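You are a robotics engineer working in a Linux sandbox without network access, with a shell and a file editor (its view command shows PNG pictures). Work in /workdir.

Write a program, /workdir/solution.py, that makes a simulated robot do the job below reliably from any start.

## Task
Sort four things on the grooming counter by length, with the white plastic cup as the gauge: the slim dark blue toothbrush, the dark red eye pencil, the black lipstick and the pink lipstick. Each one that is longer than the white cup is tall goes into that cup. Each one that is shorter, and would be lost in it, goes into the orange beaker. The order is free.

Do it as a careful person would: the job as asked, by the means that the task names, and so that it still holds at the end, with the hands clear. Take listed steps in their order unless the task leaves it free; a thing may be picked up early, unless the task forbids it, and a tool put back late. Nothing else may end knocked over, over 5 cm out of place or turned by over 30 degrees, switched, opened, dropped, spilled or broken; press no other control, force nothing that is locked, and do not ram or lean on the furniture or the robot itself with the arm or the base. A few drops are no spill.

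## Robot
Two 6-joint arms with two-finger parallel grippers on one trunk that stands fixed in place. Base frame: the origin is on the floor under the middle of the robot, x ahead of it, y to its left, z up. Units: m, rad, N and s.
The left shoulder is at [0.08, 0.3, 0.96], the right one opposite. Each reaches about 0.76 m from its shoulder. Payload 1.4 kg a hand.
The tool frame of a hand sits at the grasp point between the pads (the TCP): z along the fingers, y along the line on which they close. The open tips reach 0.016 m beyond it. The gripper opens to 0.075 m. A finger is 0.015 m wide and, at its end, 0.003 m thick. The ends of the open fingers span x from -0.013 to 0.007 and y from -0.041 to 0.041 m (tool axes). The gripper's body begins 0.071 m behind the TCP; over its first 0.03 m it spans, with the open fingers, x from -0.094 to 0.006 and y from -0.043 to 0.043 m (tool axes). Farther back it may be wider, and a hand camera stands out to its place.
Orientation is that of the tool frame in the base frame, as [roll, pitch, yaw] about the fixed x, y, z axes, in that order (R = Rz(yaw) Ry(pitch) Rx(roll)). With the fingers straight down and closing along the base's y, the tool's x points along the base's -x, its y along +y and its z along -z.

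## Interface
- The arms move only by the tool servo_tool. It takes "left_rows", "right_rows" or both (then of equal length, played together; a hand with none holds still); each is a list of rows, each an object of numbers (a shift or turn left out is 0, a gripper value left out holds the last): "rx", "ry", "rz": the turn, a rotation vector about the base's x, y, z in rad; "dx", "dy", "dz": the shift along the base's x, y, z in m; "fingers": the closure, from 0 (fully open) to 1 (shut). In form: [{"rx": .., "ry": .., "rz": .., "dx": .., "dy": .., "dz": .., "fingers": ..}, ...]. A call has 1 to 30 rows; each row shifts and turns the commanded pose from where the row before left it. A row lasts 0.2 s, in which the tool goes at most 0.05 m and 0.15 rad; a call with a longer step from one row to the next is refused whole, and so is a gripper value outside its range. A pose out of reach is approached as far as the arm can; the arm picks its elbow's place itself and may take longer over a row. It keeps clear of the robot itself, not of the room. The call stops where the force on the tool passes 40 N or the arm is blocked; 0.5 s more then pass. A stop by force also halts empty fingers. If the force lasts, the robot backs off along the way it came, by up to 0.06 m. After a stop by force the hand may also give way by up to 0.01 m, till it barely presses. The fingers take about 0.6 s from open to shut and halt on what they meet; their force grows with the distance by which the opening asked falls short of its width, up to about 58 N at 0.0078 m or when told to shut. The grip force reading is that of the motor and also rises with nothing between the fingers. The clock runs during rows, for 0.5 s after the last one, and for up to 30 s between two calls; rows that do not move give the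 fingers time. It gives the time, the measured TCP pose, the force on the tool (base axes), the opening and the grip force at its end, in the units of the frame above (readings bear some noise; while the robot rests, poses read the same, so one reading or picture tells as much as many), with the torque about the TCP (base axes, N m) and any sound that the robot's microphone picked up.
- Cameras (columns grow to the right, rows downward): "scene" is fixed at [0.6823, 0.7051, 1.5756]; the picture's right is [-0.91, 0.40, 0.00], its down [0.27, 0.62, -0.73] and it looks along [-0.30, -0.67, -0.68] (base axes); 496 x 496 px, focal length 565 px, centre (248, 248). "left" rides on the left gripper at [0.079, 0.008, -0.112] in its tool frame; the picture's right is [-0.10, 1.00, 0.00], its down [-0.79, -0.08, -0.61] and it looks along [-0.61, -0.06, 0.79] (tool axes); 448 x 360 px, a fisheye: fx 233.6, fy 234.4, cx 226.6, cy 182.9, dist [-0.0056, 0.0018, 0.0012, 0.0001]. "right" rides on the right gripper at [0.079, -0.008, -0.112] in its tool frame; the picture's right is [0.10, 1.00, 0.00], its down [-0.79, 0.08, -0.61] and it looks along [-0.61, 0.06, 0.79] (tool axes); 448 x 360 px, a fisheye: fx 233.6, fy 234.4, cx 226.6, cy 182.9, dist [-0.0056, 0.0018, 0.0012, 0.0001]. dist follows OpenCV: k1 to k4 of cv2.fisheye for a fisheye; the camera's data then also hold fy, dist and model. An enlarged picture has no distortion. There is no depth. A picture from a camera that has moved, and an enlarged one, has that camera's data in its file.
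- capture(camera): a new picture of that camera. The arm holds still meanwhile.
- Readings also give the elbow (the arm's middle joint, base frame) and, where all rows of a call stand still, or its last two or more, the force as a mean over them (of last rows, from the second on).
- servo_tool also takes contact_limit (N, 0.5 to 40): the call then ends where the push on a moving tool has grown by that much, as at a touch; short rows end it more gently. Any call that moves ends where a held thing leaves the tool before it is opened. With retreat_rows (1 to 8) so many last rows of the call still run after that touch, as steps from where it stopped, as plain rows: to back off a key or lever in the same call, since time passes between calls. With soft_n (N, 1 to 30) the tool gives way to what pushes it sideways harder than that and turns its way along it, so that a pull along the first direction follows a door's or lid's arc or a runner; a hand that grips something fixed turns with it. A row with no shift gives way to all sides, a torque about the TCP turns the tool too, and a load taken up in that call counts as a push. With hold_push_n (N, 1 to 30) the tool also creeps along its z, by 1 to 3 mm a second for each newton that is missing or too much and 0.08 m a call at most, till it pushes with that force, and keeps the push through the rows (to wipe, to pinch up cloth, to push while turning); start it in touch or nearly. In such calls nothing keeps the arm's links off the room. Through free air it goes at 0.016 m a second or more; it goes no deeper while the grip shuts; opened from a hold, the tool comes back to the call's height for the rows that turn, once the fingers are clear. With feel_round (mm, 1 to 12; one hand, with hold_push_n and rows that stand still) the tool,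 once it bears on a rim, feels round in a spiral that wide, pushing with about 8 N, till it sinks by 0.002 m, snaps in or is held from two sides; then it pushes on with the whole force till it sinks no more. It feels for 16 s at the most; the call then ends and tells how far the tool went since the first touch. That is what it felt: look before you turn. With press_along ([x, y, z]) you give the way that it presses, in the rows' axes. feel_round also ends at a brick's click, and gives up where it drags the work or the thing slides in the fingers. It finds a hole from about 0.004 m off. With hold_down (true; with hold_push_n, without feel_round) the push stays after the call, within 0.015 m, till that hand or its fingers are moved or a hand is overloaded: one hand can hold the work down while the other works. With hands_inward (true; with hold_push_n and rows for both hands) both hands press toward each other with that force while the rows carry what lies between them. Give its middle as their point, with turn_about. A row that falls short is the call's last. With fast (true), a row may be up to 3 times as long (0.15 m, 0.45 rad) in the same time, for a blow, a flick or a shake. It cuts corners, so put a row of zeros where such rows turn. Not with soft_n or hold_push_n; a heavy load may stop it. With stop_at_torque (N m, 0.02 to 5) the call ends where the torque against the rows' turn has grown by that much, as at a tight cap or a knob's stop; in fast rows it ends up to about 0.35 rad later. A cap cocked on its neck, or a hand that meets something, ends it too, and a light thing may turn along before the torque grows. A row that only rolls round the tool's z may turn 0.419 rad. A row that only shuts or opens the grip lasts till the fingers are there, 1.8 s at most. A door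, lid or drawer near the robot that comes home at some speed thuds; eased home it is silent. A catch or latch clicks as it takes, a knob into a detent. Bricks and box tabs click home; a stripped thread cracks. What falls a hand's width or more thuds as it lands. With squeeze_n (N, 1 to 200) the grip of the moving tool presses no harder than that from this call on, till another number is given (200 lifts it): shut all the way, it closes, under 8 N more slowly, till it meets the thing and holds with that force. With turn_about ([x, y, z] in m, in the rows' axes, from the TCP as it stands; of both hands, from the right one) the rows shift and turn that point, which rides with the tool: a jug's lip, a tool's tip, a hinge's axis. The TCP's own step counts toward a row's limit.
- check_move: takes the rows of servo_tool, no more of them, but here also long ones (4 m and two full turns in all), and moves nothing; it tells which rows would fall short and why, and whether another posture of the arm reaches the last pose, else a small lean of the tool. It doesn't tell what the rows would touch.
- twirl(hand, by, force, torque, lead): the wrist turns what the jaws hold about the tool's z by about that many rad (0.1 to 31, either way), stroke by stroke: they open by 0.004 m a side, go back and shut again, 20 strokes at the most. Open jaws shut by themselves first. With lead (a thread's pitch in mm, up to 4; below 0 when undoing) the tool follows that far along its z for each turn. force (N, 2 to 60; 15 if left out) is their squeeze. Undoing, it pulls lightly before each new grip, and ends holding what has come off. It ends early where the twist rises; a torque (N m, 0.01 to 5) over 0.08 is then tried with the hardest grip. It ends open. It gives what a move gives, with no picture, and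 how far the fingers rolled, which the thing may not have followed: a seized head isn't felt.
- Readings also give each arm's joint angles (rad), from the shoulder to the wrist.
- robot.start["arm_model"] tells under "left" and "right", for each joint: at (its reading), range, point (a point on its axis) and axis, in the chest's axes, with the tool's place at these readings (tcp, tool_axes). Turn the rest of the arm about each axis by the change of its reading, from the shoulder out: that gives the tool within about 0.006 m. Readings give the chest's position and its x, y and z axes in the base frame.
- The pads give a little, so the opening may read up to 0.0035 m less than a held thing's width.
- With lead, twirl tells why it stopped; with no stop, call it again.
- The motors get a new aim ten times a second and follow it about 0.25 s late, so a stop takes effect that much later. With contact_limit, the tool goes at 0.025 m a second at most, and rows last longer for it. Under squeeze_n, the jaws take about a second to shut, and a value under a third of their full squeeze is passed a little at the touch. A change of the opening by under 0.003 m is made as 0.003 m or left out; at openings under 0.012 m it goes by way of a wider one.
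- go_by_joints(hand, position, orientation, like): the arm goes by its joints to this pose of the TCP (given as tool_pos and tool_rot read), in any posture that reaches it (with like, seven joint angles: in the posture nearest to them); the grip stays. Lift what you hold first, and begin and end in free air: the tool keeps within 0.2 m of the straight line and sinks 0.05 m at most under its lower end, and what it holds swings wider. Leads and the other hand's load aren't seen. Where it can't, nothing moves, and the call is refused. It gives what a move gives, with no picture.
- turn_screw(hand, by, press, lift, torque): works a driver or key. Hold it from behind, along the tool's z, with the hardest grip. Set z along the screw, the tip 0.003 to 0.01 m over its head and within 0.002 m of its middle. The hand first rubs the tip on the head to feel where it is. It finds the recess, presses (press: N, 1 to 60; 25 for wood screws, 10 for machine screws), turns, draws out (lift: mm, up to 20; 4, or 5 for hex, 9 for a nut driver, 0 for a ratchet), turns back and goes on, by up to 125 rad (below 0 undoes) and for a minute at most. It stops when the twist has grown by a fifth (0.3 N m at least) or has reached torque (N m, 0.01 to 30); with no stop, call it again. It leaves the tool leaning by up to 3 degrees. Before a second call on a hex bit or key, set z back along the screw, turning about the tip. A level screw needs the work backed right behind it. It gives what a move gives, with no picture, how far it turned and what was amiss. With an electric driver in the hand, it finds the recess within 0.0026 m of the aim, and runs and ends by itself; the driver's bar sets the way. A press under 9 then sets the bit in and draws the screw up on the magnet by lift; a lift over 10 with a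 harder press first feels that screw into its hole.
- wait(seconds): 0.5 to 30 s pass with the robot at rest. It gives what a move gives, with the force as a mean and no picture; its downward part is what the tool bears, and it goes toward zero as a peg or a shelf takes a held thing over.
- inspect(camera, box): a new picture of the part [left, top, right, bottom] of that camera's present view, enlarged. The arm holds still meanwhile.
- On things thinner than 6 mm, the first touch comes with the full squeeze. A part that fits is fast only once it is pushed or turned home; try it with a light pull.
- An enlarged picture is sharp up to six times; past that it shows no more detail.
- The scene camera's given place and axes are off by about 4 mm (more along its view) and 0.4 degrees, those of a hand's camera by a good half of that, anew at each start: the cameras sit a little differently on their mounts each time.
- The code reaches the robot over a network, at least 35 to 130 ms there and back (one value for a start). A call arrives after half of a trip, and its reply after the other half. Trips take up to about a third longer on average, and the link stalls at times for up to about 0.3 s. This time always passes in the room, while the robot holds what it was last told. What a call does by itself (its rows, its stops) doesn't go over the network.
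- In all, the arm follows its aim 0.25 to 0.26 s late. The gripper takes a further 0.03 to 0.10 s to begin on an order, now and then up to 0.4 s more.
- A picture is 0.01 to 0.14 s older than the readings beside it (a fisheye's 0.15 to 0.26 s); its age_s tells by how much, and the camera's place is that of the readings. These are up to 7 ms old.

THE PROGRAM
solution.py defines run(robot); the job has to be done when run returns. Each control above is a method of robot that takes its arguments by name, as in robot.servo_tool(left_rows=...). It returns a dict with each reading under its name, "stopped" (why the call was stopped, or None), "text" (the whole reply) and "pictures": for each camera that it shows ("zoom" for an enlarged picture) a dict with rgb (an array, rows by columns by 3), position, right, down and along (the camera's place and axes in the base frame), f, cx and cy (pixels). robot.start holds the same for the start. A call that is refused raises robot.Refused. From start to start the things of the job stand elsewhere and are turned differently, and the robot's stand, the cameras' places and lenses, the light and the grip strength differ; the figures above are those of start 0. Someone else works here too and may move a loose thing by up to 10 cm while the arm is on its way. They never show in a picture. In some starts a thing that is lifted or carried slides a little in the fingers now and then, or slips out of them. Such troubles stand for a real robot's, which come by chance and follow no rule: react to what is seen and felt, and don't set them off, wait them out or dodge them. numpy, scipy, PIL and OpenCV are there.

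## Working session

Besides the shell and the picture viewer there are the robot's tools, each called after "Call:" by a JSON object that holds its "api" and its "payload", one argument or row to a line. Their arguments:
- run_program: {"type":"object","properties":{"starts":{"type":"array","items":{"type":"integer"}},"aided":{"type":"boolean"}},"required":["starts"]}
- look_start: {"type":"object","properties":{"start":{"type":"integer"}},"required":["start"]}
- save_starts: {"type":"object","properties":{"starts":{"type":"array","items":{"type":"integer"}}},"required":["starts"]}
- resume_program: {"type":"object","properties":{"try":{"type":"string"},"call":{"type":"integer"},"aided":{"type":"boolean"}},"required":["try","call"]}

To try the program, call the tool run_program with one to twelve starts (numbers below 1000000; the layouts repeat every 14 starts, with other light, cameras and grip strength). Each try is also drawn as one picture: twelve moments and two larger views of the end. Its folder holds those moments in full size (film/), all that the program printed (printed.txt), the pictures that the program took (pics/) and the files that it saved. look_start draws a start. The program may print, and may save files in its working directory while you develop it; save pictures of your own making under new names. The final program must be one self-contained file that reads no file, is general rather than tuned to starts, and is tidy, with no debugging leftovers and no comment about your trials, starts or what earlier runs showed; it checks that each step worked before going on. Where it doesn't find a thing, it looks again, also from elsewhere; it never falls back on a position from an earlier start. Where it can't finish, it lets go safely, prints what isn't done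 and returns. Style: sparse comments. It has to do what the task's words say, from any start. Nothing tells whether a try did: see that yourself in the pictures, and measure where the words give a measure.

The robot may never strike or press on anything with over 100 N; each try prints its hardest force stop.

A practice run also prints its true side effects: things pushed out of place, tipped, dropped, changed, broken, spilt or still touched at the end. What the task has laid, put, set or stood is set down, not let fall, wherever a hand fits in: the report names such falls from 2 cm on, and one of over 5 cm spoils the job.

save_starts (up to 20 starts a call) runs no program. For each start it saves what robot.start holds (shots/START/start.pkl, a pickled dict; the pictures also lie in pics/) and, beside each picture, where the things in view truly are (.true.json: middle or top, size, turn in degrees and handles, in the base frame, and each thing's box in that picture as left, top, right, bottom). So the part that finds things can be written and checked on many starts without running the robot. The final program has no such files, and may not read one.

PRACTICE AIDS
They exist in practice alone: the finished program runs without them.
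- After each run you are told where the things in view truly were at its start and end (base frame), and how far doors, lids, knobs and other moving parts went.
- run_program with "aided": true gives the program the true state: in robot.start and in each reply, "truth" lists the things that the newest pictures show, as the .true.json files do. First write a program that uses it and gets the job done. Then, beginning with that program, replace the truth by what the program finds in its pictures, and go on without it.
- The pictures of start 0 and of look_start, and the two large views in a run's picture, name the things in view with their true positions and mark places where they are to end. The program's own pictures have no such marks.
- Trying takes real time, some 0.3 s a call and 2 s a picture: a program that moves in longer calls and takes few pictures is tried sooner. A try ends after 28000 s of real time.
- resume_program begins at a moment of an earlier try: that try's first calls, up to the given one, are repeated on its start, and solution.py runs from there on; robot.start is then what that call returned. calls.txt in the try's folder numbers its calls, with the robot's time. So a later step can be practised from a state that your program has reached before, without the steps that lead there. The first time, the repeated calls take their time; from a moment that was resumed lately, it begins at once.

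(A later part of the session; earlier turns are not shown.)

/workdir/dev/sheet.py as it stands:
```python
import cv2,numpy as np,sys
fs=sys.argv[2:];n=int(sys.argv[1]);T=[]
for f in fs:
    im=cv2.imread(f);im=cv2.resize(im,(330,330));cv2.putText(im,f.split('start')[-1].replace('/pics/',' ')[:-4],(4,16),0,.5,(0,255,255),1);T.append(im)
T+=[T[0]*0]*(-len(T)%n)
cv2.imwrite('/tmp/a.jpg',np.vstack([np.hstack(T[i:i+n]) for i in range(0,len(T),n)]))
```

View /tmp/a.jpg

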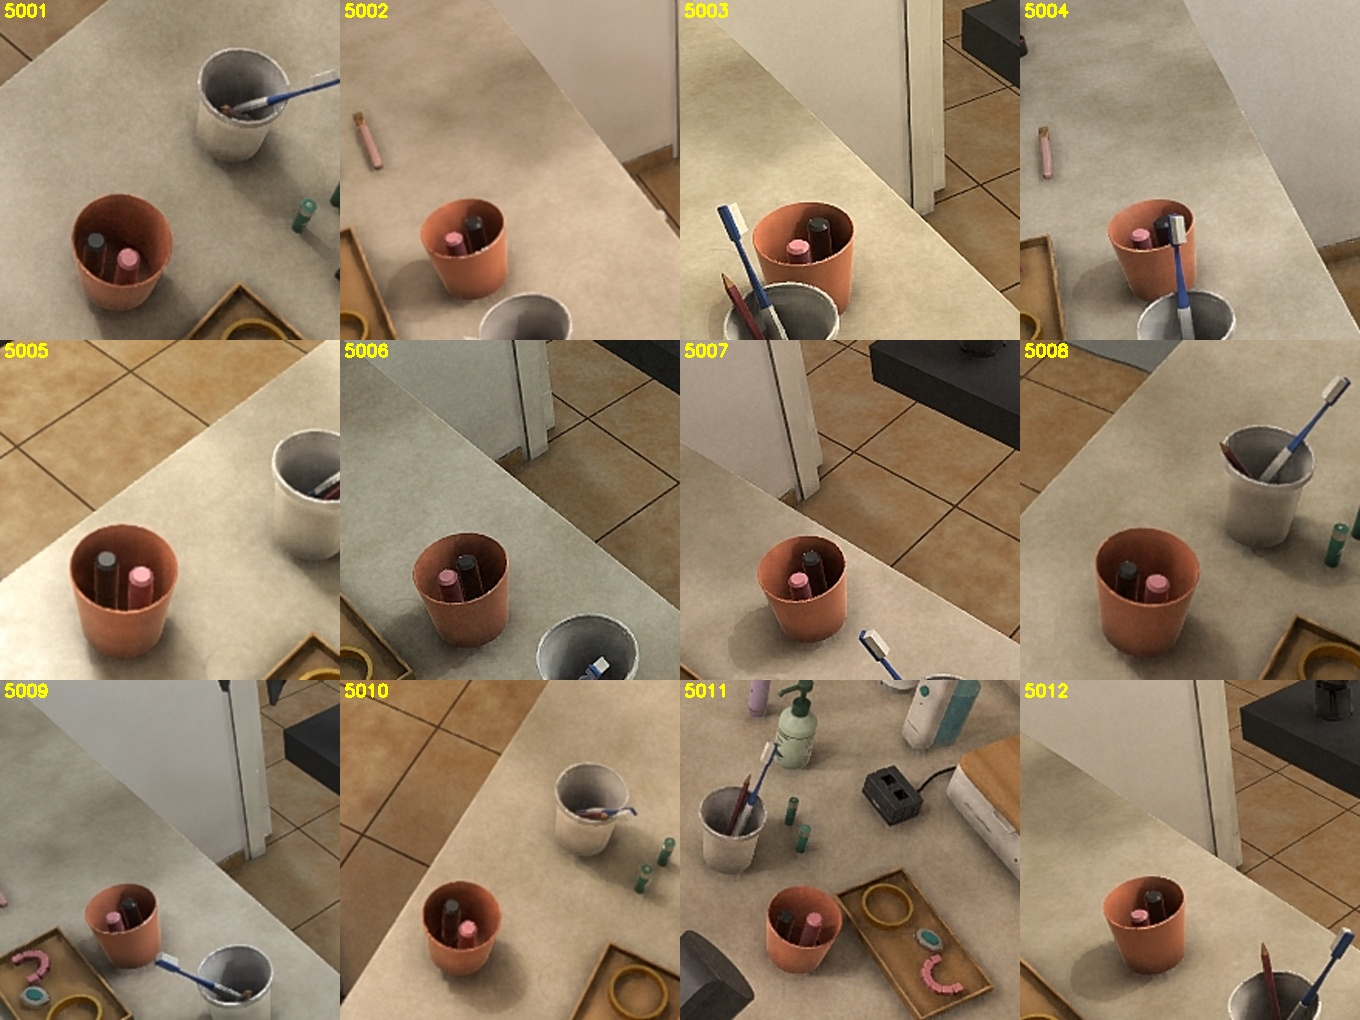

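```bash
cd /workdir && sed -i 's/(330,330)/(S,S)/; s/^fs=/import os;S=int(os.environ.get("S",330));fs=/; s#/tmp/a.jpg#/tmp/"+os.environ.get("O","a")+".jpg#; s#'"'"'/tmp/"#"/tmp/"#; s#".jpg'"'"'#".jpg"#' dev/sheet.py && for s in 5002 5003 5004; do S=215 O=s$s python dev/sheet.py 7 runs/020_start$s/pics/*_zoom.png; done; ls /tmp/s500*.jpg
```

```text
/tmp/s5002.jpg
/tmp/s5003.jpg
/tmp/s5004.jpg
```

View /tmp/s5002.jpg

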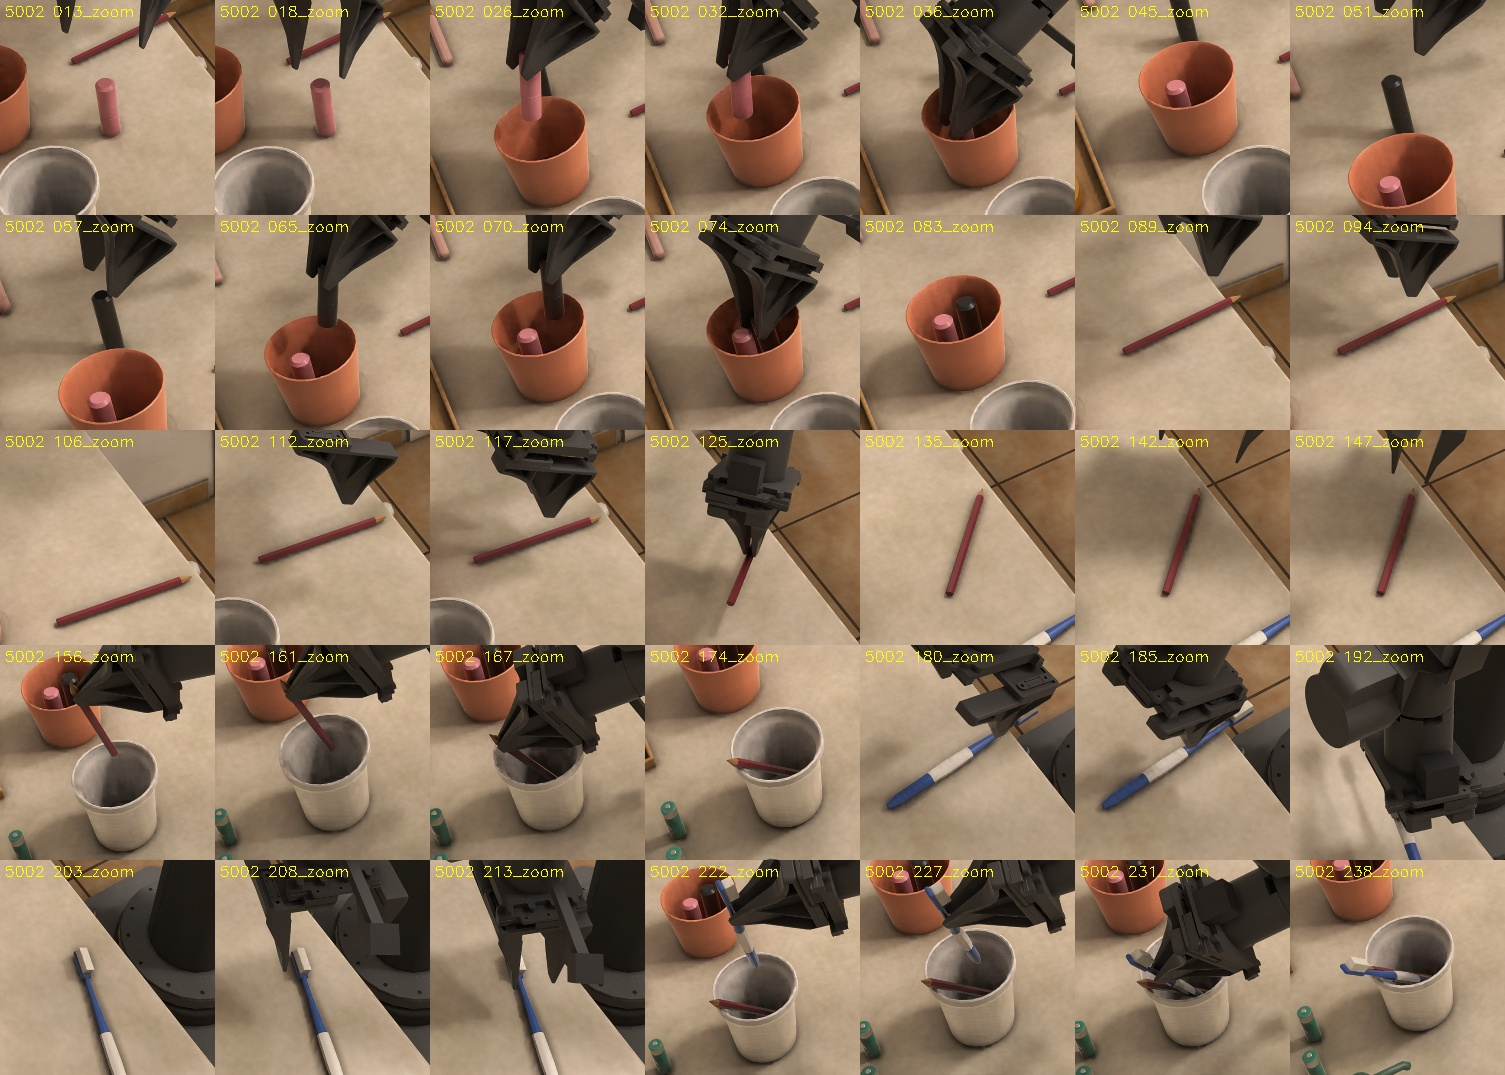

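View /tmp/s5003.jpg

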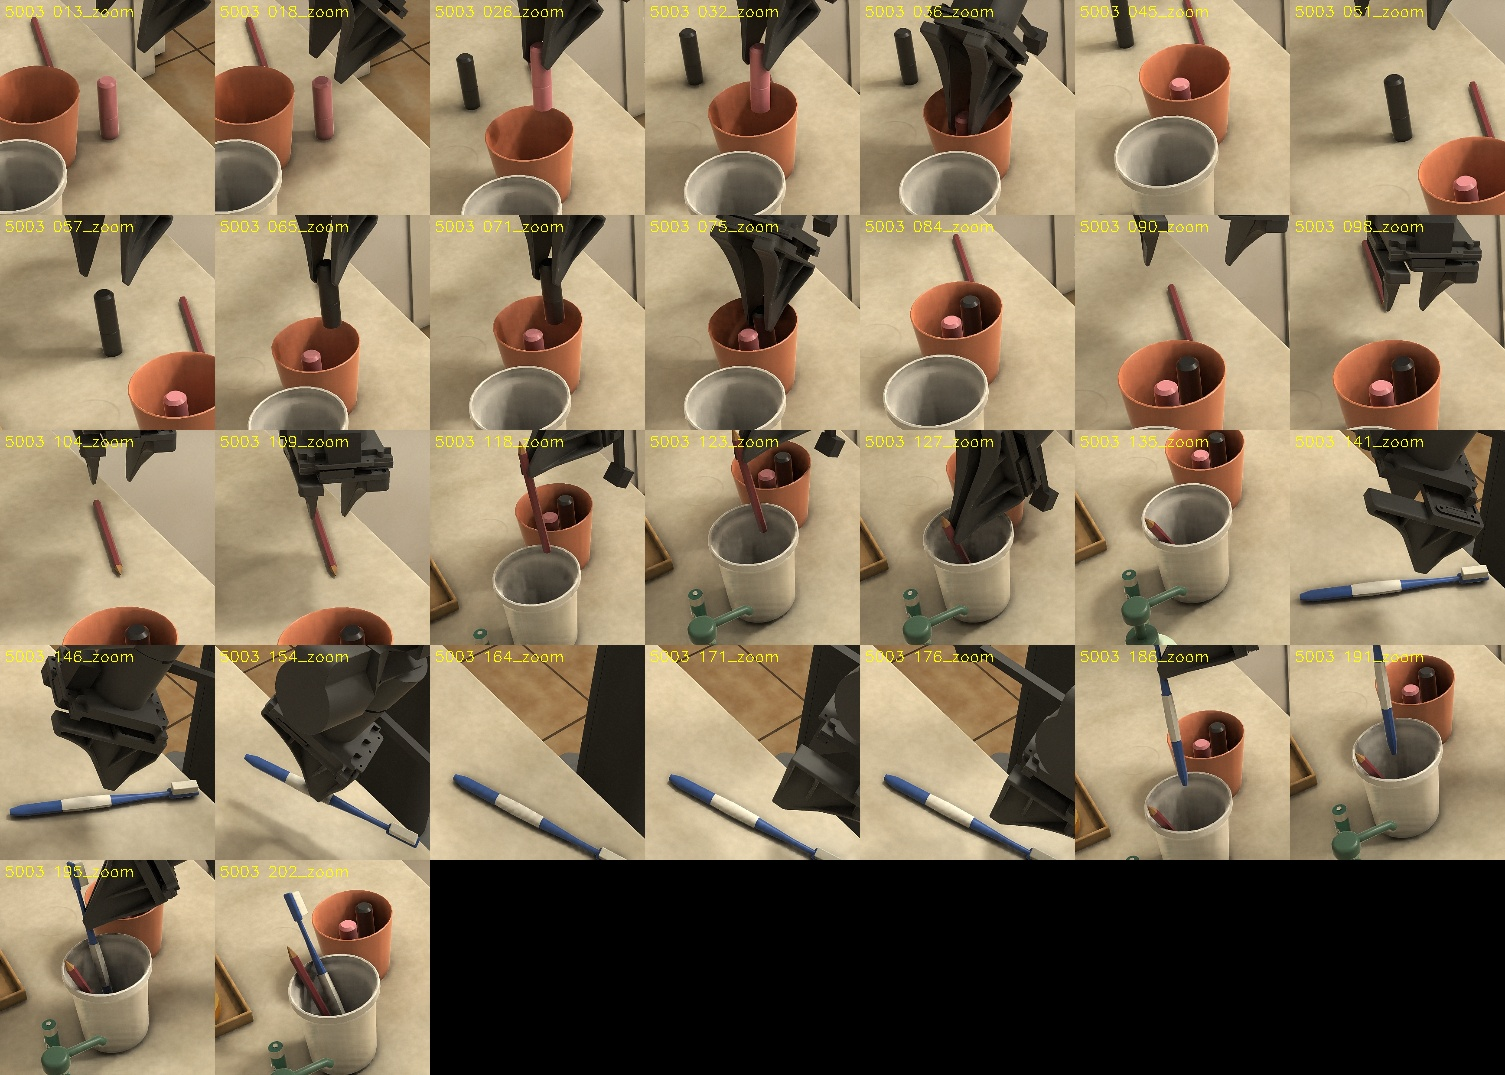

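View /tmp/s5004.jpg

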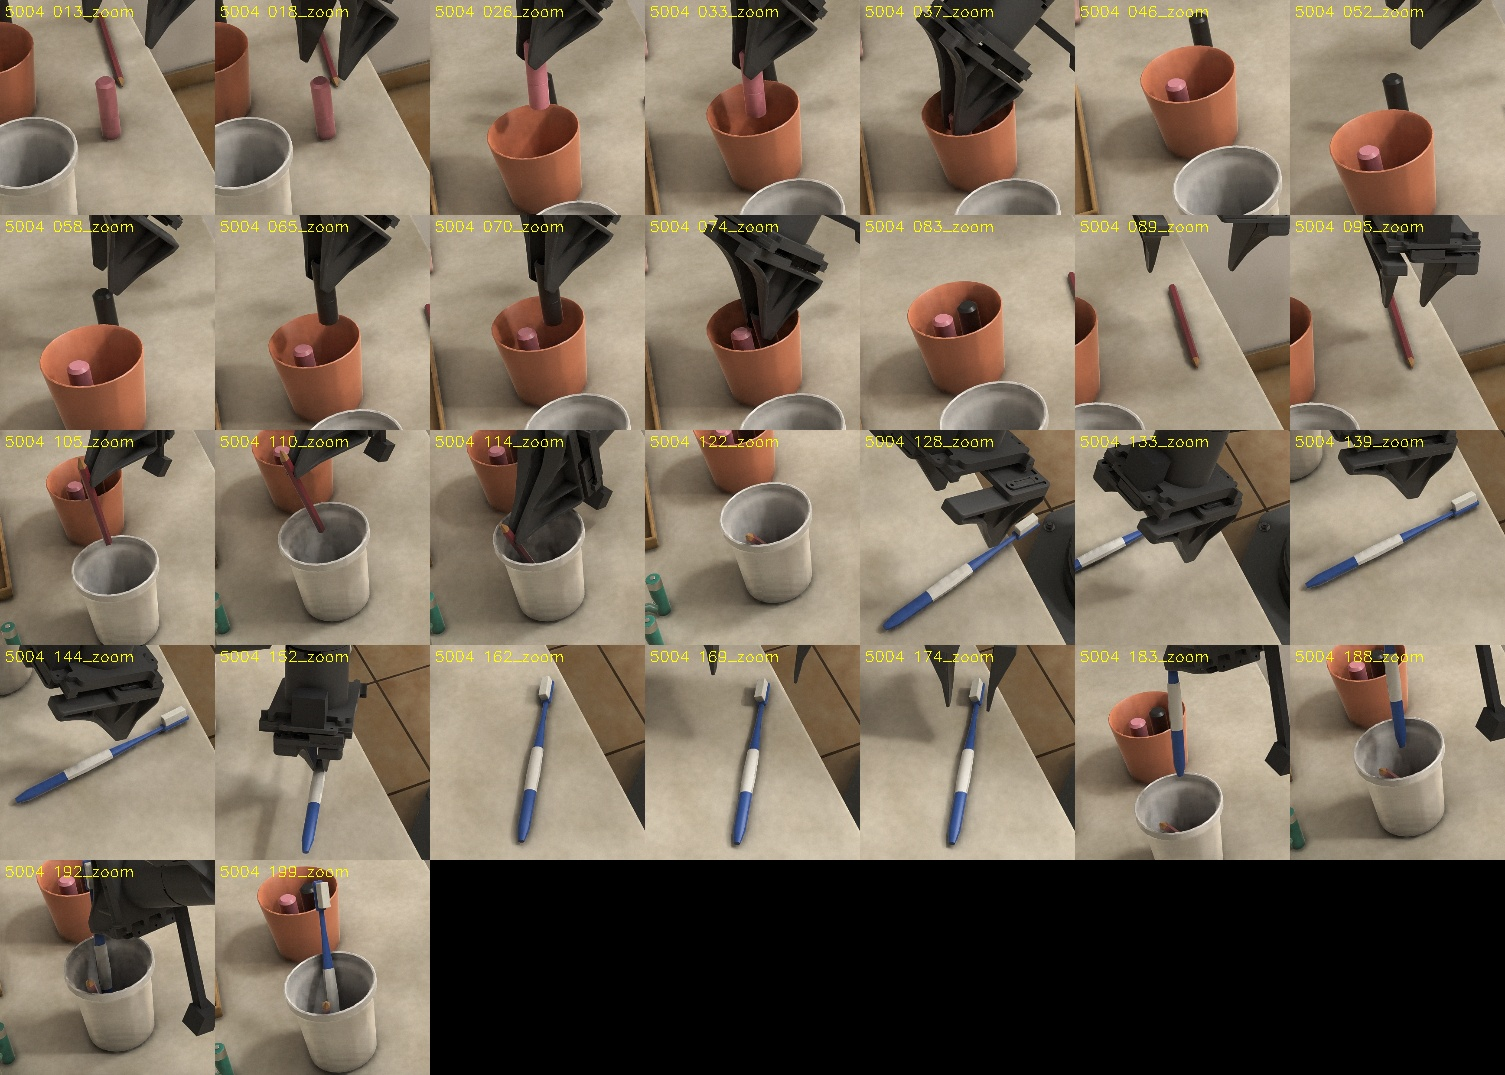

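```bash
cd /workdir && awk '$1>=80 && $1<=98' runs/020_start5002/calls.txt | awk '{printf "%s:%s:%s ",$1,$2,substr($4,1,3)}'; echo; ls runs/020_start5002/film; S=150 O=a python dev/sheet.py 10 $(ls runs/020_start5007/pics/*_zoom.png) $(ls runs/020_start5010/pics/*_zoom.png | head -24 | tail -12) $(ls runs/020_start5012/pics/*_zoom.png)
```

```text
80:134.7:cap 81:138.1:ser 82:140.1:ser 83:142.6:ser 84:143.8:ser 85:147.8:ser 86:151.8:ser 87:153.2:ser 88:153.3:cap 89:153.4:ins 90:153.6:cap 91:153.7:cap 92:168.5:ser 93:168.6:cap 94:168.7:ins 95:168.9:cap 96:173.1:ser 97:175.3:ser 98:175.3:cap 
00_0s.png
01_45s.png
02_66s.png
03_94s.png
04_128s.png
05_175s.png
06_220s.png
07_287s.png
08_308s.png
09_347s.png
10_372s.png
11_391s.png
```

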